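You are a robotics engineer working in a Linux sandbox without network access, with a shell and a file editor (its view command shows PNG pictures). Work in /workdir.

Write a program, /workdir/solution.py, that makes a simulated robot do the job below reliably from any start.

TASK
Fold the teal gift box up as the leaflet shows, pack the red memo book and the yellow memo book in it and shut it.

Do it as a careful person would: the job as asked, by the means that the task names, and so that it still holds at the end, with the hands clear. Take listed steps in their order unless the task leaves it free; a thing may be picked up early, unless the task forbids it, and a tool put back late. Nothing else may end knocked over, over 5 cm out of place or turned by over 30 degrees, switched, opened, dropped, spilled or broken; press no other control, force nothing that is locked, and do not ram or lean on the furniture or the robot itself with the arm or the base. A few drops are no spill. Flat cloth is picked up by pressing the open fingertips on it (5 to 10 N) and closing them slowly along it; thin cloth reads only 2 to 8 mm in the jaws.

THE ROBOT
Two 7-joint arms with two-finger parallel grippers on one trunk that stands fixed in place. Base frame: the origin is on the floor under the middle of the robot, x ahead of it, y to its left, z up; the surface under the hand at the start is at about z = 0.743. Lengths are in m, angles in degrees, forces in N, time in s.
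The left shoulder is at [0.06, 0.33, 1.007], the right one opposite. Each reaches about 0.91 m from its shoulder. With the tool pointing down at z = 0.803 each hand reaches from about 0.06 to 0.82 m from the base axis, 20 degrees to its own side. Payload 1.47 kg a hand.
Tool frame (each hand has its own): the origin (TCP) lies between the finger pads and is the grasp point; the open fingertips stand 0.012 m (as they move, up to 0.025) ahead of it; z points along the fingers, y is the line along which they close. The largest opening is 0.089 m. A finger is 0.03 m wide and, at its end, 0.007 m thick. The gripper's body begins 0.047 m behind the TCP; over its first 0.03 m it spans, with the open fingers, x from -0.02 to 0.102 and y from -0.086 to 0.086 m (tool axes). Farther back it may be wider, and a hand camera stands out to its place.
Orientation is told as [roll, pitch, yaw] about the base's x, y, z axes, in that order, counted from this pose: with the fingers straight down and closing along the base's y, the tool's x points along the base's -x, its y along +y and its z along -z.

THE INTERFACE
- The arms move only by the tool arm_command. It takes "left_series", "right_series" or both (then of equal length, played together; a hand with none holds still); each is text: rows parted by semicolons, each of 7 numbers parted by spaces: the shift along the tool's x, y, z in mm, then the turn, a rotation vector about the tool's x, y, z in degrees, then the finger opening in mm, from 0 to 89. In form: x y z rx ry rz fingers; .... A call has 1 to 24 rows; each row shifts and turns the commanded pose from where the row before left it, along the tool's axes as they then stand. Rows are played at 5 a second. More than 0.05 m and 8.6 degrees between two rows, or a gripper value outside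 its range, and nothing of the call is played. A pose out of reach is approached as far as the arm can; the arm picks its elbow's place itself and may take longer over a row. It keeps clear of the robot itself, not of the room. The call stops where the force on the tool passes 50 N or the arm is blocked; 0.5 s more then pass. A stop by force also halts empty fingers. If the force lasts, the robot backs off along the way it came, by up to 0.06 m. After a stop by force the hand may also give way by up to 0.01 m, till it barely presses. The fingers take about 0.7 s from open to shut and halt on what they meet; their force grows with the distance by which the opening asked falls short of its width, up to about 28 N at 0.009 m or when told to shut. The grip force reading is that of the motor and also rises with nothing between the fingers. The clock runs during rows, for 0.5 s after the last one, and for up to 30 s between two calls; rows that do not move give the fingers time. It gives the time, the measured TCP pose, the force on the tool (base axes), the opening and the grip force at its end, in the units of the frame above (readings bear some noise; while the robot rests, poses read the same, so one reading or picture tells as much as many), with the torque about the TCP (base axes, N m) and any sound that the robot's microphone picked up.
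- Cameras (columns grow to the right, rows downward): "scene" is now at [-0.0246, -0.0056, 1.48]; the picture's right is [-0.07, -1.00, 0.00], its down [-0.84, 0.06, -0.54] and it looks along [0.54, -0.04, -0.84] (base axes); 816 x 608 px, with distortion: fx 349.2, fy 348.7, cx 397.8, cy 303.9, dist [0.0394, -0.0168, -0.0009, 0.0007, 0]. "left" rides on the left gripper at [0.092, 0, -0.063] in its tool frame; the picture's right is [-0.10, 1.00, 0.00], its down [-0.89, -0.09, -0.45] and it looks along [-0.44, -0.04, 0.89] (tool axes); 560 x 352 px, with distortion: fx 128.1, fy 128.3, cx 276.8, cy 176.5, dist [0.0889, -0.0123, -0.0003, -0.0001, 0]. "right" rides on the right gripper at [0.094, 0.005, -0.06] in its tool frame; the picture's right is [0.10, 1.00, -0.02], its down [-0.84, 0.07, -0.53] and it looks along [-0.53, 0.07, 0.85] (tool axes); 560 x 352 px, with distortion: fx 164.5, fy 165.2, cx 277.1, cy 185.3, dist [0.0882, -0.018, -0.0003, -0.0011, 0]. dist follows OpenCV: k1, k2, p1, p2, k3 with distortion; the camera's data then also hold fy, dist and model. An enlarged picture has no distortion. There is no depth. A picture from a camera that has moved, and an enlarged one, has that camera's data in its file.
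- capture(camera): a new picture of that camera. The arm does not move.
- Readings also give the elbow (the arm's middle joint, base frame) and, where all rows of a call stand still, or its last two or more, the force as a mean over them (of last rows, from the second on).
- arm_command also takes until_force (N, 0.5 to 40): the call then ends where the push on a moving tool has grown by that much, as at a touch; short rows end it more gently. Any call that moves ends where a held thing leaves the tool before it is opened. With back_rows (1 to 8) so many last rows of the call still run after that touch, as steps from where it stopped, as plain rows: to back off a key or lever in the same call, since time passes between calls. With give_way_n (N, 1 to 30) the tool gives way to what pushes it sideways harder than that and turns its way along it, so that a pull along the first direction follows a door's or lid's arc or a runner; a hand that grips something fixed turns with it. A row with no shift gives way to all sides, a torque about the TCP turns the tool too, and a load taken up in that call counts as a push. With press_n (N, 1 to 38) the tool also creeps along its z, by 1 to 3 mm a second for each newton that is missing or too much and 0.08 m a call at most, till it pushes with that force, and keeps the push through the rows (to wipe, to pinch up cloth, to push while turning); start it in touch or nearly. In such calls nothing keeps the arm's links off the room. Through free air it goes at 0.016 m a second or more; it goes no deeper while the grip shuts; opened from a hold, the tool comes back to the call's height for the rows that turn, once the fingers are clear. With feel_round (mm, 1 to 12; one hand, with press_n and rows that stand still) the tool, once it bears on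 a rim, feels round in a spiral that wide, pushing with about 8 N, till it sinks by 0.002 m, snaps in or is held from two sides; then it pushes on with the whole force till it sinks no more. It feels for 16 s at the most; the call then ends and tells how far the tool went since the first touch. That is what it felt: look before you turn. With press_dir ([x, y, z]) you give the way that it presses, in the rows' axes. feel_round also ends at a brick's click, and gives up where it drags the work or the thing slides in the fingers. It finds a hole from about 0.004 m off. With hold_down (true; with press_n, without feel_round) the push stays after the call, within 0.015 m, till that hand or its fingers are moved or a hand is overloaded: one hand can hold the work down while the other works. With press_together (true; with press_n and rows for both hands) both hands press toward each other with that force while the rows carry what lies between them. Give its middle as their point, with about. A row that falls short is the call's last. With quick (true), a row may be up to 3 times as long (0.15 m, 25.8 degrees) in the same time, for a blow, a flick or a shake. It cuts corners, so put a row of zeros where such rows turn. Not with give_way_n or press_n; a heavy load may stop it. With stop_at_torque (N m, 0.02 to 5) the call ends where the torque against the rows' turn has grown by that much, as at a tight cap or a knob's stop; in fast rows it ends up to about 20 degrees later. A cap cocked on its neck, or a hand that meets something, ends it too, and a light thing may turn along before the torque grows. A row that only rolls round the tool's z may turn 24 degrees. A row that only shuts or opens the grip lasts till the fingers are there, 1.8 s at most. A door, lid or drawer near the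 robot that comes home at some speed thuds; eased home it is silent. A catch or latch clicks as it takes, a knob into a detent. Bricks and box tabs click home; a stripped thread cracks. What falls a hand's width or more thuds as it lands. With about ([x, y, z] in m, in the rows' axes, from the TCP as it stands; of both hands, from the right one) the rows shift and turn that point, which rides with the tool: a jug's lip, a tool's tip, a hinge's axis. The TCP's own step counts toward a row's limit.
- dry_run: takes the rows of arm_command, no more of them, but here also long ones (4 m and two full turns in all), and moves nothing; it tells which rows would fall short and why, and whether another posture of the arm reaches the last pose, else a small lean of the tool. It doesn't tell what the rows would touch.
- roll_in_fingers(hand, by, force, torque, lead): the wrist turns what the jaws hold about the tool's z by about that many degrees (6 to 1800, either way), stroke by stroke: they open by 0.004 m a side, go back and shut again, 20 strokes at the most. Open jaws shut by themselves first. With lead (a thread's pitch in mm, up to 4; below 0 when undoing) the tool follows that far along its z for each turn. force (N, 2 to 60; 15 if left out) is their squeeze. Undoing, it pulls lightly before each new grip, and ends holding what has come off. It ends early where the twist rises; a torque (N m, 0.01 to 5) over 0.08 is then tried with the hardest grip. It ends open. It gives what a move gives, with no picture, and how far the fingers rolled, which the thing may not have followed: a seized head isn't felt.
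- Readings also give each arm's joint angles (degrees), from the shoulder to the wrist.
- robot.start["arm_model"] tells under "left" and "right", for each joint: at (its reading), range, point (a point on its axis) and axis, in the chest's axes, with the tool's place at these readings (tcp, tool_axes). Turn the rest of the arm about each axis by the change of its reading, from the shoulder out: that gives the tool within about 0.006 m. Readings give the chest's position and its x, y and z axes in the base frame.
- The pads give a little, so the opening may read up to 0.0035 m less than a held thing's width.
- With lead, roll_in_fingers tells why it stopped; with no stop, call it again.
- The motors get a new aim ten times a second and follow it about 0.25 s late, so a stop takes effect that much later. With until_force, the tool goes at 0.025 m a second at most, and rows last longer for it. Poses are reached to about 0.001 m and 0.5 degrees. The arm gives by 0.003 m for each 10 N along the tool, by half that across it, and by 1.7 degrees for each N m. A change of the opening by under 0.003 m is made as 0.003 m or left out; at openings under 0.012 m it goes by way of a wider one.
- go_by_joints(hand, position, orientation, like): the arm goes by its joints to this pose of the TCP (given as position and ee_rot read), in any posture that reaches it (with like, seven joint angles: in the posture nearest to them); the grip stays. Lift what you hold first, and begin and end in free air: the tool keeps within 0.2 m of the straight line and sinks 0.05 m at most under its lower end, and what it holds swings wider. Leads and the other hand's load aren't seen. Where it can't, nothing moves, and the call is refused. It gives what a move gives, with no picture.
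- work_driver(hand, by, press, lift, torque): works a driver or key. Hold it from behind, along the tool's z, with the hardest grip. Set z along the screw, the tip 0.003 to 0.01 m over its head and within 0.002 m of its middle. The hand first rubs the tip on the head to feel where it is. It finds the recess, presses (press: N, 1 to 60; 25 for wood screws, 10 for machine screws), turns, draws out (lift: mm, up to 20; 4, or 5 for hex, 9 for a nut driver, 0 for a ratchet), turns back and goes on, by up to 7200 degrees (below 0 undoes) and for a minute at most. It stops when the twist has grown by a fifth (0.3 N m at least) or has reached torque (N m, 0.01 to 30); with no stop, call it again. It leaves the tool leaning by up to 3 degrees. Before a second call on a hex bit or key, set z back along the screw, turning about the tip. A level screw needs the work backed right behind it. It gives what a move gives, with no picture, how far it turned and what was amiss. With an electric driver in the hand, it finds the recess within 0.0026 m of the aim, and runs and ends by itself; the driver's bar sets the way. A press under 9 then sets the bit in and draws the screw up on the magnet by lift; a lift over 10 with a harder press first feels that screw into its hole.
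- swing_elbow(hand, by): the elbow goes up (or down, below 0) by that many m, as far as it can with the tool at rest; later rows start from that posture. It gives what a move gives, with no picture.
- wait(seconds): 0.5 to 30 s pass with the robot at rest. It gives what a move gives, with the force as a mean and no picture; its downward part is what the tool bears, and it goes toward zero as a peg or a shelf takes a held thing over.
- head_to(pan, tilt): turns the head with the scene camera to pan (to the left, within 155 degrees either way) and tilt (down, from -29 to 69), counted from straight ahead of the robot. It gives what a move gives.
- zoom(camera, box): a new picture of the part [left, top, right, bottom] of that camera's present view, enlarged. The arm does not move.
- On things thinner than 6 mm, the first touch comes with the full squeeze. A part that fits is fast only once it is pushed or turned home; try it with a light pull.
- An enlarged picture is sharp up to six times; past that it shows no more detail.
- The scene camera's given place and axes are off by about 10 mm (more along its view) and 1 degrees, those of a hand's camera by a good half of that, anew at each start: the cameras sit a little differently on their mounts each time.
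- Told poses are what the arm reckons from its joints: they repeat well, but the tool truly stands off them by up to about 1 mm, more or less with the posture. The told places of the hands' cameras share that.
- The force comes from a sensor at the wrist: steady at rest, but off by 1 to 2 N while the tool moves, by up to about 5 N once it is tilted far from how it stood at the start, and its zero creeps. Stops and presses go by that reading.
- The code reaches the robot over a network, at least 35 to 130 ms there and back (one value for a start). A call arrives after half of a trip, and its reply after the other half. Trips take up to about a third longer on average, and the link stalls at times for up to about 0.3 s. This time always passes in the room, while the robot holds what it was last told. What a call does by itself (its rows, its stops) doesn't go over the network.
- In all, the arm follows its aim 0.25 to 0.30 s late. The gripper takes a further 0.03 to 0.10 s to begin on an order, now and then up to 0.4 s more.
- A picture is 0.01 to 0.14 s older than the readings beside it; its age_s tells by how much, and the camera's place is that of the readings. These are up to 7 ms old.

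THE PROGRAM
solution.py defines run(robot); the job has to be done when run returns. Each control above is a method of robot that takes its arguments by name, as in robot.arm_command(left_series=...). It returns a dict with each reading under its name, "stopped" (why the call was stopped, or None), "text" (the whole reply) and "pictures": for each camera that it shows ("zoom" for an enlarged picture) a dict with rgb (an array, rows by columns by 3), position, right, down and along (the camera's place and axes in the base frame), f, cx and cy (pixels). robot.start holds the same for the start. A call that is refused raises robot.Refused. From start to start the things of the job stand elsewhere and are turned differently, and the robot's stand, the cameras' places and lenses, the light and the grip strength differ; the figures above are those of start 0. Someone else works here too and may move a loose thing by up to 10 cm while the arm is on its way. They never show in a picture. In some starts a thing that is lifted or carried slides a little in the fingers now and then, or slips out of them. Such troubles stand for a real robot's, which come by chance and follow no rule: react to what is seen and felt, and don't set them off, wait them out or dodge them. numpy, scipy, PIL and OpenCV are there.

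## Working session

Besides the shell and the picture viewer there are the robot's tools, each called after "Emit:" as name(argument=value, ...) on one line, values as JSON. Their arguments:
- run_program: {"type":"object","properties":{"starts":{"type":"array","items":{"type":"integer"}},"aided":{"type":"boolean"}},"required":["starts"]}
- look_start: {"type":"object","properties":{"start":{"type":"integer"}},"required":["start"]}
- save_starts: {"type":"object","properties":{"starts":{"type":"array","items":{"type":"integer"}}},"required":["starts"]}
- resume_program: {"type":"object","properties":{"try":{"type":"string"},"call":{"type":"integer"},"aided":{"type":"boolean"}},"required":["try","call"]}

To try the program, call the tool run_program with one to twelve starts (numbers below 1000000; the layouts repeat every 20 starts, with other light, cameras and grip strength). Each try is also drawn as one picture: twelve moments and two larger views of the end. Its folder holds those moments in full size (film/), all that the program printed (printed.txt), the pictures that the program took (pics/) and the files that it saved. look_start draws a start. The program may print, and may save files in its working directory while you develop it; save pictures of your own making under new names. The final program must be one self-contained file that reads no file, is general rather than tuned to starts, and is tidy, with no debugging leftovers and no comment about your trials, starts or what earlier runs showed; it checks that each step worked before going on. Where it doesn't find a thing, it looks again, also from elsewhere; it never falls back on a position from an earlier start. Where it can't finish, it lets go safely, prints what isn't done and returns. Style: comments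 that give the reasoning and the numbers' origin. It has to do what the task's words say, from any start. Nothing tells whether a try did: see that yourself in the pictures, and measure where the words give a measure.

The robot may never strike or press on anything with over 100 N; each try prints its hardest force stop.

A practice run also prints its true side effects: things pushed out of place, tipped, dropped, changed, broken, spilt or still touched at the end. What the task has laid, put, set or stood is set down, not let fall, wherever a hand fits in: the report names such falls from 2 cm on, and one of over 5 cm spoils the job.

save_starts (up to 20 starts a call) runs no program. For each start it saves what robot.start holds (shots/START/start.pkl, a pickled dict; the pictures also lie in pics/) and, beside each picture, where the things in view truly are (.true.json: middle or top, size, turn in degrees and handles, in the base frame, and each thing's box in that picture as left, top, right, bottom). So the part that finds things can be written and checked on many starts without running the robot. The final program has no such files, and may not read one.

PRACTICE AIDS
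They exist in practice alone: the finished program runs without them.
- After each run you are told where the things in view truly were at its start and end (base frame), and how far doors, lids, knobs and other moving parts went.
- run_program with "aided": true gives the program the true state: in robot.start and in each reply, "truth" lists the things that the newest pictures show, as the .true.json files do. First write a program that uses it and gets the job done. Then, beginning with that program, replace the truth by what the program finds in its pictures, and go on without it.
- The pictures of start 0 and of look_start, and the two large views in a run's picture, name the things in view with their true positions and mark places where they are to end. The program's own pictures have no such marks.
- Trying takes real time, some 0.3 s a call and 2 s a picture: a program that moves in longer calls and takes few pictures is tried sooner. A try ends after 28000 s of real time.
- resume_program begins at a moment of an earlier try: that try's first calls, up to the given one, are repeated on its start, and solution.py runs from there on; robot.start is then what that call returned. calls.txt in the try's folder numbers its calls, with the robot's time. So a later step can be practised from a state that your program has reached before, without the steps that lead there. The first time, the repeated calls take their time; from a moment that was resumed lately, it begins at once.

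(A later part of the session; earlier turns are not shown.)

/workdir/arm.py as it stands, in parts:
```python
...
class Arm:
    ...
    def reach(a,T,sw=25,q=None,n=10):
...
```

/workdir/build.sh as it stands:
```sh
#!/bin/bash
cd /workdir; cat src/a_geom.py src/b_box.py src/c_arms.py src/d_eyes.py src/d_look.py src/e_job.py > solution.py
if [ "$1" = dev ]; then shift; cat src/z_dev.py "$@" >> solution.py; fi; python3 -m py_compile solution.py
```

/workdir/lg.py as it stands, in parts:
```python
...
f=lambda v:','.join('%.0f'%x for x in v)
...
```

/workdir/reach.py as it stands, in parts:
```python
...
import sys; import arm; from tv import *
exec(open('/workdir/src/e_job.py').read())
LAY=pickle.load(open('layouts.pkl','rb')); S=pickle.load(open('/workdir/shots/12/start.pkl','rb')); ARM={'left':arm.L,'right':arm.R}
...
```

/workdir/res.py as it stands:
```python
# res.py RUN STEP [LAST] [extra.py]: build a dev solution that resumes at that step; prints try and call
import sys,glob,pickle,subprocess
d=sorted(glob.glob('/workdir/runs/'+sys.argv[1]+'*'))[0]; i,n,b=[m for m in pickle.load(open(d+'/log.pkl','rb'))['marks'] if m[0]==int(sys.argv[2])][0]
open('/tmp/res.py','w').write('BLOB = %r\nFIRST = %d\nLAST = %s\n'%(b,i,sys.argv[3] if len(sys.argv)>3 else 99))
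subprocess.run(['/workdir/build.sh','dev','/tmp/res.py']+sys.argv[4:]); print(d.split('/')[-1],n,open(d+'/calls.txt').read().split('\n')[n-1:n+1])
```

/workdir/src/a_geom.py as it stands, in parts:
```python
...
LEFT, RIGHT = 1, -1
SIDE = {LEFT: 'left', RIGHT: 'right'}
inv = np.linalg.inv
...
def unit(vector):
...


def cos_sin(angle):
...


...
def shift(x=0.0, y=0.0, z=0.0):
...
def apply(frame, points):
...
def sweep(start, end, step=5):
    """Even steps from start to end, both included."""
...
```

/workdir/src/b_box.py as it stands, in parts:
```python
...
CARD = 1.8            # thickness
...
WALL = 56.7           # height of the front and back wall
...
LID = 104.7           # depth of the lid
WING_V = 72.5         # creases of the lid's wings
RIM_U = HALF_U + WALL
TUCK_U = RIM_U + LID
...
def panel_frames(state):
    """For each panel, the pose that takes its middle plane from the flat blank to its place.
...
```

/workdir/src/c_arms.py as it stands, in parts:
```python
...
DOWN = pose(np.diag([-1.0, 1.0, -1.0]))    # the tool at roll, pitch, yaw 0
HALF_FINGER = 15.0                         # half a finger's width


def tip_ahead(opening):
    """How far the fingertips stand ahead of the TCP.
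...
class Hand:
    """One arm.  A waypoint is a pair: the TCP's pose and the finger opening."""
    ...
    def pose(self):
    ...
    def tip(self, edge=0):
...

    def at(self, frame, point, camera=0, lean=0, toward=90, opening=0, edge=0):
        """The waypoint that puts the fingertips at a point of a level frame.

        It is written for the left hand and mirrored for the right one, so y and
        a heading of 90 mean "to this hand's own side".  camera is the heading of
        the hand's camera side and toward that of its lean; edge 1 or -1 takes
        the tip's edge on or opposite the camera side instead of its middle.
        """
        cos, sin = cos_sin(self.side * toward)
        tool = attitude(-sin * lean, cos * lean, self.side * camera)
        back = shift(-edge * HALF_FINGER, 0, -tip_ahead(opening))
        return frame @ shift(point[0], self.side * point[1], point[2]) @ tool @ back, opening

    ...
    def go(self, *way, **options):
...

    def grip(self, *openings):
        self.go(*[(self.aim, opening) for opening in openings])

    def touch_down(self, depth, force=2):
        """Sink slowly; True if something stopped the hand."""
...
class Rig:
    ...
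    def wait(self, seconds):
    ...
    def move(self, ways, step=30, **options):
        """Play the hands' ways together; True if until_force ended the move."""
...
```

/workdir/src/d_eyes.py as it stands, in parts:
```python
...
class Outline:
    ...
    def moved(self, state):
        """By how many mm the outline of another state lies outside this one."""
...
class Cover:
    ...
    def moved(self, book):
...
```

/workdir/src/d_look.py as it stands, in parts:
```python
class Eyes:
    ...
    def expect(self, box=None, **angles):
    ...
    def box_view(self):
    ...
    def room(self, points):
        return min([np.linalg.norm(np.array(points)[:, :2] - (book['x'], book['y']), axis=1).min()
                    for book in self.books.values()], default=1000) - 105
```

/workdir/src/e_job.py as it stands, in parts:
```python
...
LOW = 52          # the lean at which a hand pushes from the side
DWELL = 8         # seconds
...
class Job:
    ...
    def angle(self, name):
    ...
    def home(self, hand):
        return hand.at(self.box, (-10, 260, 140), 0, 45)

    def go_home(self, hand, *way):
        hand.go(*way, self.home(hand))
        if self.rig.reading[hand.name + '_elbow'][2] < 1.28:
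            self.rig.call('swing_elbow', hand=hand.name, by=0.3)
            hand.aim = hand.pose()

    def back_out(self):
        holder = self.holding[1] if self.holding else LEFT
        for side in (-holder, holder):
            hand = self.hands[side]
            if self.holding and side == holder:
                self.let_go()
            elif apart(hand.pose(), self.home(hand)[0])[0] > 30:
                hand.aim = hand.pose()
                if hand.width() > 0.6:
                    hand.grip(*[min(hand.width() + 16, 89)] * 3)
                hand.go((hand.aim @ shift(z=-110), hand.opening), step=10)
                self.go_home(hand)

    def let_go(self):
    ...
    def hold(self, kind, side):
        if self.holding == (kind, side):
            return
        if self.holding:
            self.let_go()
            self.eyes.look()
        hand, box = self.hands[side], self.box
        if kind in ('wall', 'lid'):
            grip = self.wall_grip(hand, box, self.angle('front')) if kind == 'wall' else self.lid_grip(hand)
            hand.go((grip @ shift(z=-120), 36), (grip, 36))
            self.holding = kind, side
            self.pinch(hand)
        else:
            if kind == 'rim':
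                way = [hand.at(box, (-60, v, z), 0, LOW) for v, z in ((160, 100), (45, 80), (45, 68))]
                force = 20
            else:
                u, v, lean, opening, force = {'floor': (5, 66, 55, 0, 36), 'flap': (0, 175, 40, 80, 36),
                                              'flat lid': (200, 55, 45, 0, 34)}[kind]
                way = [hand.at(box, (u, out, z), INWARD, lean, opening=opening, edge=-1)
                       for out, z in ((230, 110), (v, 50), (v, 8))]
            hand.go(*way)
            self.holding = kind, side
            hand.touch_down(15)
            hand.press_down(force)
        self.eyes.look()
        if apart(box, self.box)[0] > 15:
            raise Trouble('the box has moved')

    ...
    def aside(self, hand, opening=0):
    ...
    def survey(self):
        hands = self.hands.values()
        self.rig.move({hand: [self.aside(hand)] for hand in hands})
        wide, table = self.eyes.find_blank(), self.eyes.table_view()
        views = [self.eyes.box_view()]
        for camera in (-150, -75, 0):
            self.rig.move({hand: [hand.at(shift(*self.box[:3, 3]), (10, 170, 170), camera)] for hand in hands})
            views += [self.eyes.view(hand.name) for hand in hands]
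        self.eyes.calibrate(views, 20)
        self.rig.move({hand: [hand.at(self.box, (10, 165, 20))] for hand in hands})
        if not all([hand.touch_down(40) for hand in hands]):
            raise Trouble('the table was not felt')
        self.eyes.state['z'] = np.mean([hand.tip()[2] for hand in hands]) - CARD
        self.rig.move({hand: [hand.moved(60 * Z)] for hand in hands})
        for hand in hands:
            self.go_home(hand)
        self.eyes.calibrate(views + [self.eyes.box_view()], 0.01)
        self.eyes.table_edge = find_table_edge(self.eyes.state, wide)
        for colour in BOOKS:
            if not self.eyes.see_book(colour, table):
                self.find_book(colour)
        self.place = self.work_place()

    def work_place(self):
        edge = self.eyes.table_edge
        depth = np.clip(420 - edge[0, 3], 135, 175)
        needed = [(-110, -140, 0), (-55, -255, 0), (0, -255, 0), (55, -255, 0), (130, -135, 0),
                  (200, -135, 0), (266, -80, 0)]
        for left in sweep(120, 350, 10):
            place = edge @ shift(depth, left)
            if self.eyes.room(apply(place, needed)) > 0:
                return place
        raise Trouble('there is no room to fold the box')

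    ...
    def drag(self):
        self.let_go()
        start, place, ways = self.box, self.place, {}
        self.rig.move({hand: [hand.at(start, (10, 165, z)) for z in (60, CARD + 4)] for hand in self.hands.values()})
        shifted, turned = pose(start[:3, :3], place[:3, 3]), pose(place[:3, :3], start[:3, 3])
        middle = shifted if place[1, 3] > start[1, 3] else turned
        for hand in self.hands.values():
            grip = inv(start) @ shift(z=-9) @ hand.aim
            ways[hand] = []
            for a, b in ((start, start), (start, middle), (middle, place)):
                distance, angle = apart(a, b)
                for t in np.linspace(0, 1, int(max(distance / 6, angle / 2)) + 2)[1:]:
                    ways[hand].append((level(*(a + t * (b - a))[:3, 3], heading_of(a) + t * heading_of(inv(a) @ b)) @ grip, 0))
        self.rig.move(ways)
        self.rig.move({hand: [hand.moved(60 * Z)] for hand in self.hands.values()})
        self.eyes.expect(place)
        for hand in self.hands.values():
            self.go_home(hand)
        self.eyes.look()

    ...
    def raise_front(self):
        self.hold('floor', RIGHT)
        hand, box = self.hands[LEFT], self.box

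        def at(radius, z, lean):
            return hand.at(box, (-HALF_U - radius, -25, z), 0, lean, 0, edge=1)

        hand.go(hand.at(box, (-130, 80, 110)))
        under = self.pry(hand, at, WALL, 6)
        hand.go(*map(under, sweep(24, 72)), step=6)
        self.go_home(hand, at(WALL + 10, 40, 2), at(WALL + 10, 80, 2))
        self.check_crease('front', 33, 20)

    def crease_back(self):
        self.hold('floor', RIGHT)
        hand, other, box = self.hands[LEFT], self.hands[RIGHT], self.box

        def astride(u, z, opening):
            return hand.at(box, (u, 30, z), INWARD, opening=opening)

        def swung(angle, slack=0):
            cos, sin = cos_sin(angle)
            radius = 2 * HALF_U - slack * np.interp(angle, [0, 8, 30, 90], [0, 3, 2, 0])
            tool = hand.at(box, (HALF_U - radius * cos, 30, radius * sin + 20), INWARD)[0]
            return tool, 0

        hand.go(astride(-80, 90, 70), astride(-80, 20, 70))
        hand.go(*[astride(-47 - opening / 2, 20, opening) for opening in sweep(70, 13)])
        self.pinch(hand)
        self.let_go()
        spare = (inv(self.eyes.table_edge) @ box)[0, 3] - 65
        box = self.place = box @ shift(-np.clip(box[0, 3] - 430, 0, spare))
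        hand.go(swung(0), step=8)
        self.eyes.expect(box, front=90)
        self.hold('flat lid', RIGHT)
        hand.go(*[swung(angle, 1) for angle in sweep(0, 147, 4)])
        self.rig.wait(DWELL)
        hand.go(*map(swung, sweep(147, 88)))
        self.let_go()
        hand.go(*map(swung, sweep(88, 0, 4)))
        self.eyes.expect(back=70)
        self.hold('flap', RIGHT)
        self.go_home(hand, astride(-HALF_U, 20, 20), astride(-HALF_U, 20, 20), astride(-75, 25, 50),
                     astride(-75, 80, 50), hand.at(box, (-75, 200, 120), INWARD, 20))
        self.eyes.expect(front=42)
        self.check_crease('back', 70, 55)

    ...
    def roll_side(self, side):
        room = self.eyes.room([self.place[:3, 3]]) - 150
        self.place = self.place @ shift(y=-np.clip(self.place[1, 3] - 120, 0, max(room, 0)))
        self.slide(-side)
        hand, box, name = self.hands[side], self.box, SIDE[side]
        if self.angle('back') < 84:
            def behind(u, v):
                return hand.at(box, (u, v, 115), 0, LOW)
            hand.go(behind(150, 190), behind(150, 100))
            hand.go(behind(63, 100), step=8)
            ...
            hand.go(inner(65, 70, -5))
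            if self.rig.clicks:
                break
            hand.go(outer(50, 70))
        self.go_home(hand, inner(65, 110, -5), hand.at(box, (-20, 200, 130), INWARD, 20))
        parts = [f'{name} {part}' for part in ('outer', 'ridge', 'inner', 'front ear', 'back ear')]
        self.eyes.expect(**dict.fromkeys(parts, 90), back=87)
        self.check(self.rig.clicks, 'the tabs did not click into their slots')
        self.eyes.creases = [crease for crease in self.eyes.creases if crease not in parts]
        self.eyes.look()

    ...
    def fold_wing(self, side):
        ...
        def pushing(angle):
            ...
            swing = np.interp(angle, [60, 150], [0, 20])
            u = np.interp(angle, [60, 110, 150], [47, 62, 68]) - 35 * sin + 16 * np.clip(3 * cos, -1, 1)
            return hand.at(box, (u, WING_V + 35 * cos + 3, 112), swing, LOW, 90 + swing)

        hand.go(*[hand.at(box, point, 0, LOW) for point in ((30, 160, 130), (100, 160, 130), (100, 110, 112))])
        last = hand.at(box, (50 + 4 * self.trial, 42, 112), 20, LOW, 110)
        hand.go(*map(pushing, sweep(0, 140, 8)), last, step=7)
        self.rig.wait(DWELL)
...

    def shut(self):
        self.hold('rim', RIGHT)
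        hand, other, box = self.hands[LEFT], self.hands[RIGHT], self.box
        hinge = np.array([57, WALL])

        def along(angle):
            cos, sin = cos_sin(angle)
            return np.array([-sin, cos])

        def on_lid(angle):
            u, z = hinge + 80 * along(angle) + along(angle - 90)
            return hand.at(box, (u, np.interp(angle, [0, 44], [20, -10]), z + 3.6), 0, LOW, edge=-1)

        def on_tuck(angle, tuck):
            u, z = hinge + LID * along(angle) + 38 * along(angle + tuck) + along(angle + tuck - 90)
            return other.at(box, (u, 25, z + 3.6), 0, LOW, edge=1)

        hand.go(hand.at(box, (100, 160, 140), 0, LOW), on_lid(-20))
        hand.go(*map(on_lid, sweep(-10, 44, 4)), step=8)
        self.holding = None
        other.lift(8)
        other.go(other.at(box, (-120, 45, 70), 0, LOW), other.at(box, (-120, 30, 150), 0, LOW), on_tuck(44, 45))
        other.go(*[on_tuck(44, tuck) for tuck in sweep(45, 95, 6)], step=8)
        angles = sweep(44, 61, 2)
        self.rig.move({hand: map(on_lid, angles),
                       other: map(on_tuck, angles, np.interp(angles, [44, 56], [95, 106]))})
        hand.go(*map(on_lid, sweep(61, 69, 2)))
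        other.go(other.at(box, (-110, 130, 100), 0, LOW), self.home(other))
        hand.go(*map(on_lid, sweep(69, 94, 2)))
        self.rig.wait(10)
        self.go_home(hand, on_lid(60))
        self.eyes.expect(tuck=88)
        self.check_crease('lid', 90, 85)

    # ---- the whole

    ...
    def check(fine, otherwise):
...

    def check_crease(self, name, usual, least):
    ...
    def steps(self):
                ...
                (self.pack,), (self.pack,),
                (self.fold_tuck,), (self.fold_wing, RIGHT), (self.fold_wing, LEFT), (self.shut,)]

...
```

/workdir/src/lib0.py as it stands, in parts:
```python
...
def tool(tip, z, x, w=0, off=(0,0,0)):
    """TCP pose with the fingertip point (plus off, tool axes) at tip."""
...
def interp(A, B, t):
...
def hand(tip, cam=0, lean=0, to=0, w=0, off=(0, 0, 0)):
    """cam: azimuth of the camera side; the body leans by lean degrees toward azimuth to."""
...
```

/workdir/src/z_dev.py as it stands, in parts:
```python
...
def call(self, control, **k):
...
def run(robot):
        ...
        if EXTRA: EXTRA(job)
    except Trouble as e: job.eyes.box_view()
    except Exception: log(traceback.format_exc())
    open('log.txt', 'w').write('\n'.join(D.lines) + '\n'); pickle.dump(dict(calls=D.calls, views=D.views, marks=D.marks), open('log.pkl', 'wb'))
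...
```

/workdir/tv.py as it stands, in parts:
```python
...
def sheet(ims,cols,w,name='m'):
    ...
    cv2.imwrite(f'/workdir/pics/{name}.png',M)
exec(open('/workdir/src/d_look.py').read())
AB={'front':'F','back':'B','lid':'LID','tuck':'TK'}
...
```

```bash
cd /workdir
python3 - <<'E'
import re
def sub(f,a,b):
    s=open(f).read(); assert s.count(a)==1,(a,s.count(a)); open(f,'w').write(s.replace(a,b))
A='src/c_arms.py'; J='src/e_job.py'; K='src/d_look.py'
sub(A,'''    def at(self, frame''','''    def from_shoulder(self, point):
        return point - np.array([60, self.side * 330, 1007])

    def reaches(self, tool):
        return np.linalg.norm(self.from_shoulder(apply(tool, -WRIST * Z))) < 700

    def elbow_swing(self):
        """How far the elbow stands off the upright plane through shoulder and wrist."""
        across = unit(np.cross(Z, self.from_shoulder(apply(self.pose(), -WRIST * Z))))
        return abs(across @ self.from_shoulder(np.array(self.rig.reading[self.name + '_elbow']) * 1000))

    def at(self, frame''')
sub(A,'''half a finger's width
''','''half a finger's width
WRIST = 270.0
POSTURE = [0, -25, -23, 129, -10, 74, -138]
''')
sub(A,'''    def grip(self''','''    def unwind(self, tool):
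        orientation = Rotation.from_matrix((tool @ DOWN)[:3, :3]).as_euler('xyz', degrees=True)
        self.rig.call('go_by_joints', hand=self.name, position=(tool[:3, 3] / 1000).tolist(),
                      orientation=orientation.tolist(), like=POSTURE)
        self.aim = self.pose()

    def grip(self''')
sub(J,'''        if self.rig.reading[hand.name + '_elbow'][2] < 1.28:
            self.rig.call('swing_elbow', hand=hand.name, by=0.3)
            hand.aim = hand.pose()
''','''        if hand.elbow_swing() > 150 or abs(self.rig.reading[hand.name + '_joint angles'][0]) > 100:
            hand.unwind(self.aside(hand)[0])
            hand.go(self.home(hand))
''')
sub(J,'''        self.rig.move({hand: [self.aside(hand)] for hand in hands})
''','''        for hand in hands:
            hand.unwind(self.aside(hand)[0])
''')
sub(J,"(10, 165, 20)","(-30, 165, 20)")
sub(J,"(10, 165, z)","(-30, 165, z)")
sub(J,'''135, 175)
        needed = [(-110, -140, 0), (-55, -255, 0), (0, -255, 0), (55, -255, 0), (130, -135, 0),
                  (200, -135, 0), (266, -80, 0)]
        for left in sweep(120, 350, 10):
            place = edge @ shift(depth, left)
            if self.eyes.room(apply(place, needed)) > 0:
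''','''135, 185)
        on_table = [(-110, -130, 0), (-55, -203, 0), (0, -243, 0), (55, -203, 0), (130, -125, 0),
                    (200, -125, 0), (266, -70, 0)]
        low = [(u, -238, 0) for u in sweep(-120, 120, 20)]
        for left in sweep(120, 400, 5):
            place = edge @ shift(depth, left)
            if self.eyes.room(apply(place, on_table)) > 100 and self.eyes.room(apply(place, low)) > 60:
''')
sub(K,"default=1000) - 105","default=1000)")
sub(J,"[self.place[:3, 3]]) - 150","[self.place[:3, 3]]) - 255")
sub(J,'''        spare = (inv(self.eyes.table_edge) @ box)[0, 3] - 65
        box = self.place = box @ shift(-np.clip(box[0, 3] - 430, 0, spare))
''','''        depth = (inv(self.eyes.table_edge) @ box)[0, 3]
        self.place, box = (box @ shift(-np.clip(box[0, 3] - 430, 0, depth - least)) for least in (70, -25))
''')
sub(J,'''        hand.go(*map(swung, sweep(88, 0, 4)))
        self.eyes.expect(back=70)
''','''        box = self.place
        hand.go(*map(swung, sweep(88, 0, 4)), step=10)
        self.eyes.expect(box, back=70)
''')
sub(J,"hand, other, box = self.hands[LEFT], self.hands[RIGHT], self.box\n\n        def astride","hand, box = self.hands[LEFT], self.box\n\n        def astride")
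sub(J,'''            u = np.interp(angle, [60, 110, 150], [47, 62, 68]) - 35 * sin + 16 * np.clip(3 * cos, -1, 1)
            return hand.at(box, (u, WING_V + 35 * cos + 3, 112), swing, LOW, 90 + swing)

        hand.go(*[hand.at(box, point, 0, LOW) for point in ((30, 160, 130), (100, 160, 130), (100, 110, 112))])
        last = hand.at(box, (50 + 4 * self.trial, 42, 112), 20, LOW, 110)
''','''            u = np.interp(angle, [60, 110, 150], [52, 61, 65]) - 35 * sin + 16 * np.clip(3 * cos, -1, 1)
            return hand.at(box, (u, WING_V + 35 * cos, np.interp(angle, [30, 100], [91, 100])), swing, LOW, 90 + swing)

        hand.go(*[hand.at(box, point, 0, LOW) for point in ((30, 160, 120), (100, 160, 120), (100, 110, 91))])
        last = hand.at(box, (47 + 4 * self.trial, 42, 100), 20, LOW, 110)
''')
sub(J,'''        self.eyes.creases = [crease for crease in self.eyes.creases if crease not in parts]
''','''        if self.angle(SIDE[-side] + ' inner') > 45:
            parts += ['front', 'back']
            self.eyes.expect(front=90, back=90)
        self.eyes.creases = [crease for crease in self.eyes.creases if crease not in parts]
''')
sub('src/z_dev.py',"job.eyes.box_view()\n    except Exception","job.eyes.box_view()\n    except Exception")
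E
cat > /tmp/x.py <<'E'
_r = restored
def restored(robot, blob):
    job = _r(robot, blob); job.eyes.expect(front=90, back=90); job.eyes.creases = [c for c in job.eyes.creases if c not in ('front','back')]; return job
E
python3 reach.py 4 11 15 18 19; python3 res.py 067_start1 16 99 /tmp/x.py
```

```text
4 369,332,6 > 378,250,6 > 378,249,6 | L lay_out.drag:q4  L raise_front:q4  L raise_front.pry:far5 q4  L raise_front.go_home:q4  L crease_back:q4  R crease_back.hold:q4  R crease_back.let_go:q4  L crease_back.go_home:q4 
11 371,244,1 > 372,155,1 | L raise_front:q4  L raise_front.pry:q4  L raise_front.go_home:q4  L crease_back:q4  L crease_back.go_home:q4 
15 509,200,6 > 444,193,6 > 452,120,6 | R pack.pick_book:far13 q4  R pack.carry:far52 q4 
18 582,225,-2 > 517,227,-2 > 514,127,-2 > 514,123,-2 | R lay_out.go_home:far14  R crease_back.go_home:far14 
19 557,276,-0 > 492,277,-0 > 492,180,-0 > 492,174,-0 | R lay_out.go_home:far19  R crease_back.go_home:far26  R fold_ear.go_home:far3  R raise_side.go_home:far3 
067_start1 257 ['257 670.2 s zoom', '258 673.2 s arm_command']
```

Emit:
resume_program(try="067_start1", call=257, aided=true)

```text
start 1: the program ran to its end; ended at 789 s after 43 calls; force stops 0; side effects: none; picture: runs/068_start1/film.png
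truly, at the start (base frame, m): teal gift box middle [0.309, 0.206, 0.748], turned -83.0 degrees; red memo book middle [0.508, -0.054, 0.763], turned -58.0 degrees; teal gift box inside top [0.313, 0.206, 0.749], turned -83.0 degrees; yellow memo book middle [0.513, -0.189, 0.763], turned 14.0 degrees; stock board middle [0.498, -0.135, 0.751], turned 0.0 degrees; teal gift box back wall middle [0.39, 0.215, 0.748], turned to -0.0 degrees (shut 90.0, open 0.0); teal gift box left back ear middle [0.376, 0.316, 0.748], turned to 0.0 degrees (shut 90.0, open 0.0); teal gift box right inner wall middle [0.329, 0.036, 0.748], turned to 0.0 degrees (shut 90.0, open 0.0); teal gift box lid middle [0.47, 0.225, 0.748], turned to -0.0 degrees (shut 90.0, open 0.0); teal gift box left lid wing middle [0.461, 0.318, 0.748], turned to 0.0 degrees (shut 90.0, open 0.0); teal gift box left outer wall middle [0.296, 0.315, 0.748], turned to -0.0 degrees (shut 90.0, open 0.0); teal gift box left wall top middle [0.292, 0.345, 0.748], turned to 0.0 degrees (shut 90.0, open 0.0); teal gift box right wall top middle [0.325, 0.066, 0.748], turned to 0.0 degrees (shut 90.0, open 0.0); teal gift box right back ear middle [0.4, 0.114, 0.748], turned to 0.0 degrees (shut 90.0, open 0.0); teal gift box left inner wall middle [0.289, 0.375, 0.748], turned to 0.0 degrees (shut 90.0, open 0.0); teal gift box right lid wing middle [0.483, 0.132, 0.748], turned to 0.0 degrees (shut 90.0, open 0.0)
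truly, at the end (base frame, m): teal gift box middle [0.313, 0.14, 0.748], turned -54.0 degrees; red memo book middle [0.319, 0.144, 0.756], turned 127.0 degrees; teal gift box inside top [0.316, 0.143, 0.749], turned -54.0 degrees; yellow memo book middle [0.32, 0.143, 0.772], turned 127.0 degrees; stock board middle [0.498, -0.135, 0.751], turned 0.0 degrees; teal gift box right lid wing middle [0.363, 0.092, 0.846], turned to 102.4 degrees (shut 90.0, open 0.0); teal gift box right wall top middle [0.359, 0.076, 0.805], turned to 91.0 degrees (shut 90.0, open 0.0); teal gift box right outer wall middle [0.36, 0.074, 0.776], turned to 89.6 degrees (shut 90.0, open 0.0); teal gift box right front ear middle [0.334, 0.059, 0.775], turned to 89.5 degrees (shut 90.0, open 0.0); teal gift box right inner wall middle [0.357, 0.078, 0.777], turned to 89.1 degrees (shut 90.0, open 0.0); teal gift box right back ear middle [0.383, 0.094, 0.774], turned to 89.5 degrees (shut 90.0, open 0.0); teal gift box left lid wing middle [0.281, 0.205, 0.846], turned to 95.0 degrees (shut 90.0, open 0.0); teal gift box left wall top middle [0.267, 0.204, 0.805], turned to 94.7 degrees (shut 90.0, open 0.0); teal gift box tuck flap middle [0.302, 0.132, 0.902], turned to 66.1 degrees (shut 90.0, open 0.0); teal gift box lid middle [0.339, 0.159, 0.853], turned to 21.4 degrees (shut 90.0, open 0.0); teal gift box left outer wall middle [0.266, 0.206, 0.776], turned to 89.6 degrees (shut 90.0, open 0.0)
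truly, parts that move: teal gift box back wall turns from 90 (shut) to 0 (open) degrees: -0 at the start, -0 to 142.4 on the way, 91.2 at the end; teal gift box left back ear turns from 90 (shut) to 0 (open) degrees: 0 at the start, 0 to 140.6 on the way, 89.5 at the end; teal gift box right inner wall turns from 90 (shut) to 0 (open) degrees: 0 at the start, -0.3 to 96 on the way, 89.1 at the end; teal gift box lid turns from 90 (shut) to 0 (open) degrees: -0 at the start, -7.4 to 43.2 on the way, 21.4 at the end; teal gift box left lid wing turns from 90 (shut) to 0 (open) degrees: 0 at the start, -2.7 to 160.3 on the way, 95 at the end; teal gift box left outer wall turns from 90 (shut) to 0 (open) degrees: -0 at the start, -2.3 to 94.5 on the way, 89.6 at the end; teal gift box left wall top turns from 90 (shut) to 0 (open) degrees: 0 at the start, -0.5 to 98.7 on the way, 94.7 at the end; teal gift box right wall top turns from 90 (shut) to 0 (open) degrees: 0 at the start, -0.4 to 104 on the way, 91 at the end
[299] TROUBLE ['back_out:739', 'go_home:723'] the arm stopped: out of reach LID=21 TK=66 LO=90 LT=95
```

```bash
cd /workdir && cat runs/068_start1/log.txt; python3 lg.py 068 258 299 LID,LW,RW,TK,q
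```

```text
[265] 16 fold_wing -1 | TK=47 LW=-2 RW=102 | 391 167 -0.1 t=699
[279] 17 fold_wing 1 | TK=47 LW=96 RW=102 | 398 163 -4.5 t=735
[293]   look 3 TK 84/66
[293] TROUBLE ['shut:1239', 'check_crease:1250'] the lid crease stands at 23 degrees F=89 LID=21 TK=66 LBE=90 LW=95 RFE=90 RBE=90 RO=90 RT=91 RI=89 RW=102 | 313 140 36.0
[297] ['back_out:739', 'go_home:723'] left hand out of reach, approached as far as the arm can: row 11 (row 11: the arm would meet the robot's body; short by 0.03 m and 4.0 degrees)
[297] TROUBLE ['back_out:739', 'go_home:723'] the arm stopped: out of reach LBE=90 LO=90 LT=95 LI=85 LW=95 RFE=90 RBE=90 RO=90 RT=91 RI=89 RW=102 | 313 140 36.0
[299] ['back_out:739', 'go_home:723'] left hand out of reach, approached as far as the arm can: row 3 (row 3: the arm would meet the robot's body; short by 0.029 m and 1.0 degrees)
[299] TROUBLE ['back_out:739', 'go_home:723'] the arm stopped: out of reach LID=21 TK=66 LO=90 LT=95 LW=95 RFE=90 RBE=90 RO=90 RT=91 RI=89 RW=102 | 313 140 36.0
258 fold_wing:1200 TK=59 | 390,167,0 L 1,-0,-0 R 0,3,2  4,2,-14,137,54,67,-133 / -115,-25,140,122,92,57,-39 
259 fold_wing:1202 TK=59 RW=130 | 390,167,0 L 0,1,1 R -1,2,2  4,1,-14,137,54,67,-133 / -98,-14,145,132,117,30,-42 
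260 fold_wing:1202 TK=47 LW=-2 RW=172 | 397,167,2 L 6,1,-0 R -7,2,3  4,1,-14,138,54,66,-133 / -97,-18,144,128,122,28,-40 
261 fold_wing:1203 TK=47 LW=-3 RW=172 | 397,166,2 L 6,1,-0 R -6,2,3  4,1,-14,138,54,66,-133 / -97,-18,144,127,122,28,-40 
262 go_home:723 TK=47 RW=103 | 391,167,0 L 1,1,1 R -1,3,2  4,1,-14,138,54,66,-133 / -120,22,138,154,50,38,-22 
263 go_home:725 TK=47 RW=103 | 391,167,0 L 1,0,1 R 0,0,1  4,1,-14,138,54,66,-133 / 0,-25,-24,128,-10,75,-138 
264 go_home:726 TK=47 RW=103 | 391,167,0 L 0,0,1 R -0,3,2  4,1,-14,138,54,66,-133 / 12,-16,4,152,64,50,-31 
266 let_go:747 TK=47 RW=103 | 391,167,0 L 1,-0,-0 R 0,2,2  4,1,-14,138,54,66,-133 / 12,-16,4,152,65,50,-31 
267 let_go:748 TK=47 RW=103 | 391,167,0 L 1,-0,-0 R 0,2,2  -2,-2,-20,128,43,81,-129 / 12,-16,4,152,65,50,-31 
268 go_home:723 RW=103 | 391,167,0 L 1,-0,-0 R 0,2,2  -12,4,-28,128,34,84,-57 / 12,-16,4,152,65,50,-31 
270 hold:777 TK=47 RW=103 | 391,167,0 L 1,-0,-0 R 0,3,3  -12,4,-28,128,34,84,-57 / 31,13,21,136,112,29,-54 
271 hold:779 TK=47 RW=103 | 391,167,0 L 1,-0,-0 R 0,3,3  -12,4,-28,128,34,84,-57 / 31,14,20,136,113,29,-56 row 7 (right hand): the force on the tool changed
272 hold:780 TK=47 RW=103 | 391,167,0 L 1,-0,0 R -3,-3,21  -12,4,-28,128,34,84,-57 / 31,14,20,136,114,29,-58 
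274 fold_wing:1200 RW=103 | 391,167,0 L 1,-0,-0 R -3,-2,20  -2,18,-16,124,56,74,-54 / 31,14,20,136,114,29,-58 
275 fold_wing:1202 LW=128 | 397,163,-4 L 1,1,-0 R -1,-2,19  2,-8,-12,154,68,57,-49 / 31,14,20,136,115,29,-59 
276 fold_wing:1202 LID=-7 TK=48 LW=160 | 397,163,-4 L 0,-0,-0 R -1,-2,19  5,-6,-10,152,76,52,-48 / 31,14,20,136,115,29,-59 
277 fold_wing:1203 LID=-7 TK=48 LW=160 | 397,163,-4 L 0,0,-1 R -1,-0,19  5,-6,-10,152,76,52,-48 / 31,14,20,136,115,29,-59 
278 go_home:723 TK=48 RW=102 | 397,163,-4 L 1,-0,-0 R -1,-1,21  -13,4,-27,129,34,84,-57 / 31,14,20,136,115,29,-59 
280 shut:1224 TK=48 LW=95 RW=102 | 397,163,-4 L 1,0,0 R -1,0,20  4,12,-8,124,58,71,-44 / 31,14,20,136,115,29,-59 
281 shut:1225 LID=38 TK=45 LW=95 RW=102 | 397,163,-4 L 3,1,2 R -1,-1,20  6,-1,-6,143,61,64,-47 / 31,14,20,136,115,30,-59 
282 shut:1227 LID=39 TK=42 LW=95 RW=102 | 397,163,-4 L 2,0,1 R 1,4,5  6,-0,-6,143,61,64,-47 / 31,14,20,136,115,29,-58 
283 shut:1228 LID=15 TK=60 LW=95 RW=102 | 369,166,-6 L 6,1,3 R -4,1,4  6,-1,-6,142,61,64,-47 / 34,4,24,136,106,22,-38 
284 shut:1229 LID=6 TK=108 LW=95 RW=102 | 352,167,3 L 4,1,1 R -3,2,2  6,-1,-6,142,61,64,-47 / 33,9,22,134,111,23,-46 
285 shut:1231 LID=42 TK=114 LW=95 RW=102 | 355,168,6 L 10,-0,14 R -10,-1,2  6,-0,-6,145,63,63,-50 / 34,14,21,133,120,24,-57 
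286 shut:1233 LID=43 TK=114 LW=95 RW=102 | 355,168,6 L 14,-1,24 R -12,-1,2  6,0,-6,145,64,63,-52 / 34,15,21,134,120,24,-57 
287 shut:1234 LID=19 TK=66 LW=95 RW=102 | 318,144,39 L 1,-0,0 R 0,3,2  7,1,-6,146,63,62,-52 / 15,-20,3,157,67,46,-28 
288 shut:1235 LID=22 TK=66 LW=95 RW=102 | 313,140,36 L 1,-0,0 R 0,2,2  7,6,-6,147,67,60,-59 / 15,-20,3,157,67,46,-28 
289 shut:1236 LID=22 TK=66 LW=95 RW=102 | 313,140,36 L 1,-0,0 R 0,3,2  7,6,-6,147,67,60,-59 / 15,-20,3,157,67,46,-28 
290 go_home:723 LID=21 TK=66 LW=95 RW=102 | 313,140,36 L 1,0,-0 R -0,3,2  -13,9,-24,122,35,86,-58 / 15,-20,3,157,67,46,-28 
294 back_out:738 LID=21 TK=66 LW=95 RW=102 | 313,140,36 L 1,0,-0 R 0,2,2  -13,9,-24,122,35,86,-58 / 5,-33,-6,154,47,65,-19 
295 go_home:723 LID=21 TK=66 LW=95 RW=102 | 313,140,36 L 0,0,-0 R 1,3,3  -13,9,-24,122,35,86,-58 / 13,18,-1,111,42,78,-43 
296 back_out:738 LID=21 TK=66 RW=102 | 313,140,36 L 1,-0,0 R 1,3,3  -20,15,-27,102,32,103,-58 / 13,17,-1,111,42,77,-43 
297 go_home:723 LW=95 RW=102 | 313,140,36 L 1,0,-0 R 1,3,3  -57,-64,-31,174,8,93,-35 / 13,17,-1,111,42,77,-43 
298 back_out:738 LID=21 TK=66 LW=95 RW=102 | 313,140,36 L 1,-0,-0 R 1,3,3  -52,-53,-36,153,6,103,-37 / 13,17,-1,111,42,77,-43 
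299 go_home:723 LID=21 TK=66 LW=95 RW=102 | 313,140,36 L 1,0,-0 R 1,3,3  -58,-61,-36,164,5,100,-36 / 13,17,-1,111,42,77,-43 
```

```bash
cd /workdir
cat > ed.py <<'E'
A='/workdir/src/c_arms.py'; J='/workdir/src/e_job.py'; K='/workdir/src/d_look.py'; EY='/workdir/src/d_eyes.py'; DEV='/workdir/src/z_dev.py'
def sub(f,a,b):
    s=open(f).read(); assert s.count(a)==1,(a,s.count(a)); open(f,'w').write(s.replace(a,b))
def between(f,a,b,new):
    s=open(f).read(); assert s.count(a)==1,(a,s.count(a)); i=s.index(a); j=s.index(b,i+1) if b else len(s); open(f,'w').write(s[:i]+new+s[j:])
E
python3 - <<'E'
from ed import *
between(J,'    def shut(self):','    # ---- the whole','''    def shut(self):
        self.hold('rim', RIGHT)
        hand, state, fork = self.hands[LEFT], self.eyes.state, 40

        def touching(panel, u, lean, **angles):
            """The front finger's inner edge on the outside of a panel."""
            frame = inv(self.box) @ panel_frames({**state, **angles})[panel]
            cos, sin = cos_sin(lean)
            middle = apply(frame, (u, 0, -CARD / 2)) + fork / 2 * np.array([cos, 0, sin])
            return hand.at(self.box, middle, 90, lean, 180, fork)

        def astride(lid, tuck):
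            lean = np.interp(lid, [0, 45, 68], [-15, 5, 22])
            down = min(32, fork * cos_sin(lid - lean)[0] / cos_sin(tuck)[1])
            return touching('tuck', TUCK_U + down, lean, lid=lid, tuck=tuck)

        def on_lid(lid):
            return touching('lid', TUCK_U - np.interp(lid, [70, 85], [3, 15]), min(lid - 90, 0), lid=lid)

        lids = np.linspace(min(state['lid'], 45), 45, 16)
        tucks = np.interp(range(16), [0, 4, 9, 15], [state['tuck'], 85, 92, 122])
        above = shift(z=45) @ astride(lids[0], tucks[0])[0]
        hand.go((shift(*170 * self.box[:3, 1]) @ above, fork), (above, fork))
        hand.go(*map(astride, lids, tucks), step=8)
        hand.go(*[astride(lid, 122) for lid in sweep(45, 68, 2)])
        hand.go(on_lid(71))
        self.let_go()
        hand.go(*map(on_lid, sweep(71, 94, 2)))
        self.rig.wait(10)
        self.go_home(hand, hand.moved(60 * Z))
        self.eyes.expect(tuck=88)
        self.check_crease('lid', 90, 85)

''')
sub(J,"hand.at(box, (-60, v, z), 0, LOW) for v, z in","hand.at(box, (-62, v, z), 0, LOW) for v, z in")
sub(J,"(self.fold_tuck,), (self.fold_wing, RIGHT), (self.fold_wing, LEFT)","(self.fold_wing, RIGHT), (self.fold_tuck,), (self.fold_wing, LEFT)")
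sub(J,"(47 + 4 * self.trial, 42, 100)","(45 + 2 * side + 4 * self.trial, 42, 100)")
sub(J,"return hand.at(self.box, (-10, 260, 140), 0, 45)","return hand.at(self.place, (-10, 260, 140), 0, 45)")
sub(J,'''        self.rig.move({hand: [hand.moved(60 * Z)] for hand in hands})
        for hand in hands:
            self.go_home(hand)
''','''        self.rig.move({hand: [hand.moved(60 * Z), hand.at(shift(*self.box[:3, 3]), (20, 240, 140), 0, 45)]
                       for hand in hands})
''')
sub(J,'''        holder = self.holding[1] if self.holding else LEFT
''','''        holder = self.holding[1] if self.holding else LEFT
        if self.place is None:
            return
''')
E
cat > /tmp/x.py <<'E'
_go = Hand.go
def go(self, *way, **k):
    if len(way) > 8 and traceback.extract_stack()[-2].name == 'shut':
        for i in range(0, len(way), 3): _go(self, *way[i:i+3], **k)
        self.rig.call('zoom', camera='scene', box=[250,150,480,380])
    else: return _go(self, *way, **k)
Hand.go = go
E
python3 res.py 068 18 99 /tmp/x.py
```

```text
068_start1 279 ['279 735.2 s zoom', '280 738.5 s arm_command']
```

```bash
cd /workdir && ls runs | tail -2 && grep -n "FIRST = \|def shut\|def astride" solution.py | cut -c1-80
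```

```text
067_start4
068_start1
923:        def astride(u, z, opening):
1208:    def shut(self):
1219:        def astride(lid, tuck):
1337:BLOB = None; FIRST = 0; LAST = 99; EXTRA = None
1353:FIRST = 18
```

Emit:
resume_program(try="068_start1", call=279, aided=true)

```text
start 1: the program ran to its end; ended at 784 s after 28 calls; force stops 0; side effects: none; picture: runs/069_start1/film.png
truly, at the start (base frame, m): teal gift box middle [0.309, 0.206, 0.748], turned -83.0 degrees; red memo book middle [0.508, -0.054, 0.763], turned -58.0 degrees; teal gift box inside top [0.313, 0.206, 0.749], turned -83.0 degrees; yellow memo book middle [0.513, -0.189, 0.763], turned 14.0 degrees; stock board middle [0.498, -0.135, 0.751], turned 0.0 degrees; teal gift box back wall middle [0.39, 0.215, 0.748], turned to -0.0 degrees (shut 90.0, open 0.0); teal gift box left back ear middle [0.376, 0.316, 0.748], turned to 0.0 degrees (shut 90.0, open 0.0); teal gift box right inner wall middle [0.329, 0.036, 0.748], turned to 0.0 degrees (shut 90.0, open 0.0); teal gift box lid middle [0.47, 0.225, 0.748], turned to -0.0 degrees (shut 90.0, open 0.0); teal gift box left lid wing middle [0.461, 0.318, 0.748], turned to 0.0 degrees (shut 90.0, open 0.0); teal gift box left outer wall middle [0.296, 0.315, 0.748], turned to -0.0 degrees (shut 90.0, open 0.0); teal gift box left wall top middle [0.292, 0.345, 0.748], turned to 0.0 degrees (shut 90.0, open 0.0); teal gift box right wall top middle [0.325, 0.066, 0.748], turned to 0.0 degrees (shut 90.0, open 0.0); teal gift box right back ear middle [0.4, 0.114, 0.748], turned to 0.0 degrees (shut 90.0, open 0.0); teal gift box left inner wall middle [0.289, 0.375, 0.748], turned to 0.0 degrees (shut 90.0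, open 0.0); teal gift box right lid wing middle [0.483, 0.132, 0.748], turned to 0.0 degrees (shut 90.0, open 0.0)
truly, at the end (base frame, m): teal gift box middle [0.412, 0.162, 0.748], turned -95.0 degrees; stock board middle [0.498, -0.135, 0.751], turned 0.0 degrees; teal gift box right wall top middle [0.405, 0.083, 0.805], turned to 90.9 degrees (shut 90.0, open 0.0); teal gift box right outer wall middle [0.404, 0.081, 0.776], turned to 89.5 degrees (shut 90.0, open 0.0); teal gift box right lid wing middle [0.405, 0.094, 0.788], turned to 102.4 degrees (shut 90.0, open 0.0); teal gift box right front ear middle [0.375, 0.086, 0.774], turned to 89.5 degrees (shut 90.0, open 0.0); teal gift box left wall top middle [0.418, 0.24, 0.805], turned to 94.6 degrees (shut 90.0, open 0.0); teal gift box left outer wall middle [0.419, 0.243, 0.776], turned to 89.6 degrees (shut 90.0, open 0.0); teal gift box left lid wing middle [0.417, 0.232, 0.788], turned to 96.1 degrees (shut 90.0, open 0.0); teal gift box left inner wall middle [0.418, 0.238, 0.776], turned to 85.1 degrees (shut 90.0, open 0.0); teal gift box lid middle [0.414, 0.162, 0.809], turned to 86.7 degrees (shut 90.0, open 0.0); teal gift box tuck flap middle [0.361, 0.166, 0.787], turned to 92.5 degrees (shut 90.0, open 0.0); teal gift box back wall middle [0.465, 0.157, 0.776], turned to 89.1 degrees (shut 90.0, open 0.0); teal gift box front wall middle [0.358, 0.167, 0.776], turned to 90.2 degrees (shut 90.0, open 0.0); bone folder middle [0.757, -0.213, 0.75], turned 42.0 degrees; gift box leaflet middle [0.766, 0.252, 0.879], turned -91.0 degrees
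truly, parts that move: teal gift box back wall turns from 90 (shut) to 0 (open) degrees: -0 at the start, -0 to 91.3 on the way, 89.1 at the end; teal gift box left back ear turns from 90 (shut) to 0 (open) degrees: 0 at the start, 0 to 0 on the way, 0 at the end; teal gift box right inner wall turns from 90 (shut) to 0 (open) degrees: 0 at the start, 0 to 0 on the way, 0 at the end; teal gift box lid turns from 90 (shut) to 0 (open) degrees: -0 at the start, -7.5 to 91.5 on the way, 86.7 at the end; teal gift box left lid wing turns from 90 (shut) to 0 (open) degrees: 0 at the start, -2.7 to 161.8 on the way, 96.1 at the end; teal gift box left outer wall turns from 90 (shut) to 0 (open) degrees: -0 at the start, -0 to 89.6 on the way, 89.6 at the end; teal gift box left wall top turns from 90 (shut) to 0 (open) degrees: 0 at the start, 0 to 94.9 on the way, 94.6 at the end; teal gift box right wall top turns from 90 (shut) to 0 (open) degrees: 0 at the start, 0 to 91.1 on the way, 90.9 at the end
[307] 18 shut | LID=95 TK=84 LW=96 RW=102 | 412 162 -5.0 t=784
```

```bash
cd /workdir && cat runs/069_start1/log.txt; python3 lg.py 069 280 310 F,B,LID,TK,w | cut -d' ' -f1,3-; ls runs/069_start1/pics | tail -8; python3 - <<'E'
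from tv import *
fs=sorted(glob.glob('runs/069_start1/pics/*zoom.png'),key=lambda f:int(f.split('/')[-1].split('_')[0]))[-4:]
sheet([cv2.imread(f) for f in fs],4,350)
E
```

```text
[307]   look 1 LID 95/87 TK 84/92
[307] 18 shut | LID=95 TK=84 LW=96 RW=102 | 412 162 -5.0 t=784
280 F=91 B=89 TK=48 | 397,164,-4 L -1,0,0 R -1,-0,19 w 39.6 0.0  
281 F=91 B=90 LID=4 TK=64 | 397,164,-4 L -0,0,0 R -0,0,19 w 39.6 0.0  
282 F=91 B=91 LID=11 TK=83 | 397,164,-4 L -0,0,1 R -1,-0,19 w 39.6 0.0  
283 F=91 B=91 LID=19 TK=90 | 397,164,-4 L -0,-1,1 R -1,-0,20 w 39.6 0.0  
284 F=91 B=91 LID=28 TK=101 | 397,164,-4 L -1,1,1 R -1,-1,20 w 39.6 0.0  
285 F=91 B=91 LID=37 TK=114 | 397,164,-4 L -1,1,2 R -1,-0,19 w 39.6 0.0  
286 F=91 B=89 LID=43 TK=114 | 397,164,-4 L -3,1,3 R -1,-0,19 w 40.4 0.0  
288 F=91 B=88 LID=47 TK=114 | 397,164,-4 L -3,1,3 R -1,-0,20 w 40.8 0.0  
289 F=91 B=87 LID=54 TK=114 | 397,164,-4 L -3,1,4 R -0,0,18 w 41.2 0.0  
290 F=91 B=87 LID=60 TK=114 | 397,164,-4 L -3,1,3 R -0,0,19 w 41.2 0.0  
291 F=91 B=87 LID=67 TK=114 | 397,164,-4 L -2,-1,2 R -1,-0,21 w 40.8 0.0  
292 F=91 B=87 LID=70 TK=114 | 397,164,-4 L -2,1,2 R -1,-0,21 w 40.8 0.0  
294 F=91 B=88 LID=63 TK=108 | 397,164,-4 L -3,2,13 R -2,-1,22 w 43.6 0.0  
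295 F=90 B=88 LID=64 TK=105 | 397,164,-4 L -2,1,12 R -0,3,2 w 43.6 0.0  
296 F=90 B=88 LID=64 TK=104 | 397,164,-4 L -2,1,12 R 0,3,3 w 43.6 0.0  
297 F=90 B=88 LID=64 TK=104 | 397,164,-4 L -2,1,12 R 0,3,3 w 43.6 0.0  
298 F=90 B=88 LID=72 TK=102 | 397,164,-4 L -1,2,10 R 0,3,2 w 43.9 0.0  
299 F=90 B=88 LID=84 TK=101 | 398,164,-4 L -1,1,9 R 0,3,2 w 43.9 0.0  
300 F=91 B=85 LID=90 TK=101 | 398,164,-4 L -3,2,9 R 0,3,2 w 43.9 0.0  
301 F=91 B=85 LID=91 TK=99 | 404,162,-4 L -4,2,11 R 0,3,2 w 43.9 0.0  
302 F=91 B=85 LID=92 TK=97 | 406,162,-4 L -5,2,15 R 0,3,2 w 43.9 0.0  
304 F=90 B=86 LID=92 TK=92 | 407,162,-5 L -4,0,12 R 0,2,2 w 44.5 0.0  
305 F=90 B=89 LID=87 TK=92 | 412,162,-5 L 0,0,-0 R 0,2,2 w 39.6 0.0  row 2 (left hand): the held thing left the tool; 
306 B=89 LID=87 TK=92 | 412,162,-5 L 1,-0,-0 R -0,3,2 w 0.0 0.0  
337_zoom.json
337_zoom.png
343_zoom.json
343_zoom.png
353_zoom.json
353_zoom.png
357_zoom.json
357_zoom.png
```

View /workdir/pics/m.png

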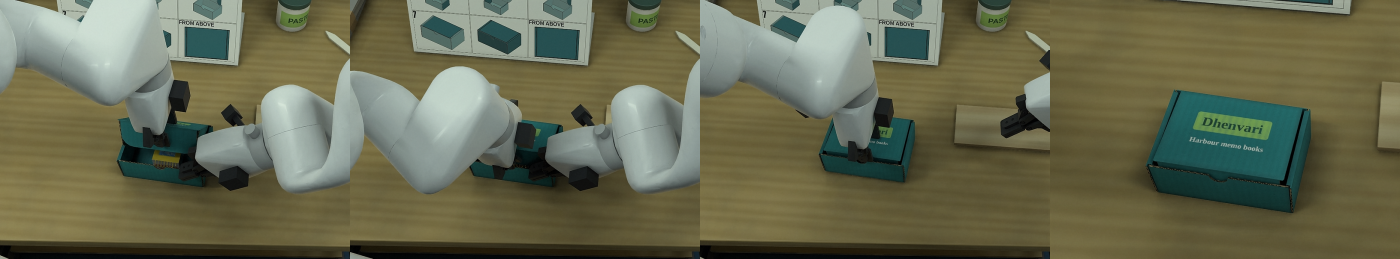

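```bash
cd /workdir
python3 - <<'E'
from ed import *
between(J,'    def shut(self):','    # ---- the whole','''    def shut(self):
        hand, fork = self.hands[LEFT], 40

        def touching(finger, panel, u, lean, opening, **angles):
            """The inner edge of the front (-1) or rear (1) finger on the outside of a panel."""
            frame = inv(self.box) @ panel_frames({**self.eyes.state, **angles})[panel]
            cos, sin = cos_sin(lean)
            middle = apply(frame, (u, 0, -CARD / 2)) - finger * opening / 2 * np.array([cos, 0, sin])
            return hand.at(self.box, middle, 90, lean, 180, opening)

        def astride(lid, tuck):
            lean = np.interp(lid, [0, 45, 68], [-15, 5, 22])
            down = min(32, fork * cos_sin(lid - lean)[0] / cos_sin(tuck)[1])
            return touching(-1, 'tuck', TUCK_U + down, lean, fork, lid=lid, tuck=tuck)

        def on_lid(lid):
            return touching(1, 'lid', RIM_U + 64, 0, 70, lid=lid)

        if self.angle('lid') < 70:
            self.hold('rim', RIGHT)
            lids = np.linspace(min(self.angle('lid'), 45), 45, 16)
            tucks = np.interp(range(16), [0, 4, 9, 15], [self.angle('tuck'), 85, 92, 118])
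            above = shift(z=45) @ astride(lids[0], tucks[0])[0]
            hand.go((shift(*170 * self.box[:3, 1]) @ above, fork), (above, fork))
            hand.go(*map(astride, lids, tucks), step=8)
            hand.go(*[astride(lid, 118) for lid in sweep(45, 68, 2)])
            hand.go(on_lid(71))
            self.let_go()
            hand.go(*map(on_lid, sweep(71, 91, 2)))
            self.rig.wait(3)
            hand.go(hand.moved(40 * Z))
        self.let_go()
        hand.go(*[hand.at(self.box, (-40, 0, z), 90) for z in (110, 80)])
        hand.touch_down(30, 12)
        sunk = hand.tip()[2] - self.box[2, 3]
        self.rig.wait(DWELL)
        self.go_home(hand, hand.moved(60 * Z))
        self.eyes.expect(tuck=88)
        self.check_crease('lid', 90, 80)
        self.check(sunk < WALL + 5, 'the lid does not go right down')

''')
E
python3 res.py 068 18 99
```

```text
068_start1 279 ['279 735.2 s zoom', '280 738.5 s arm_command']
```

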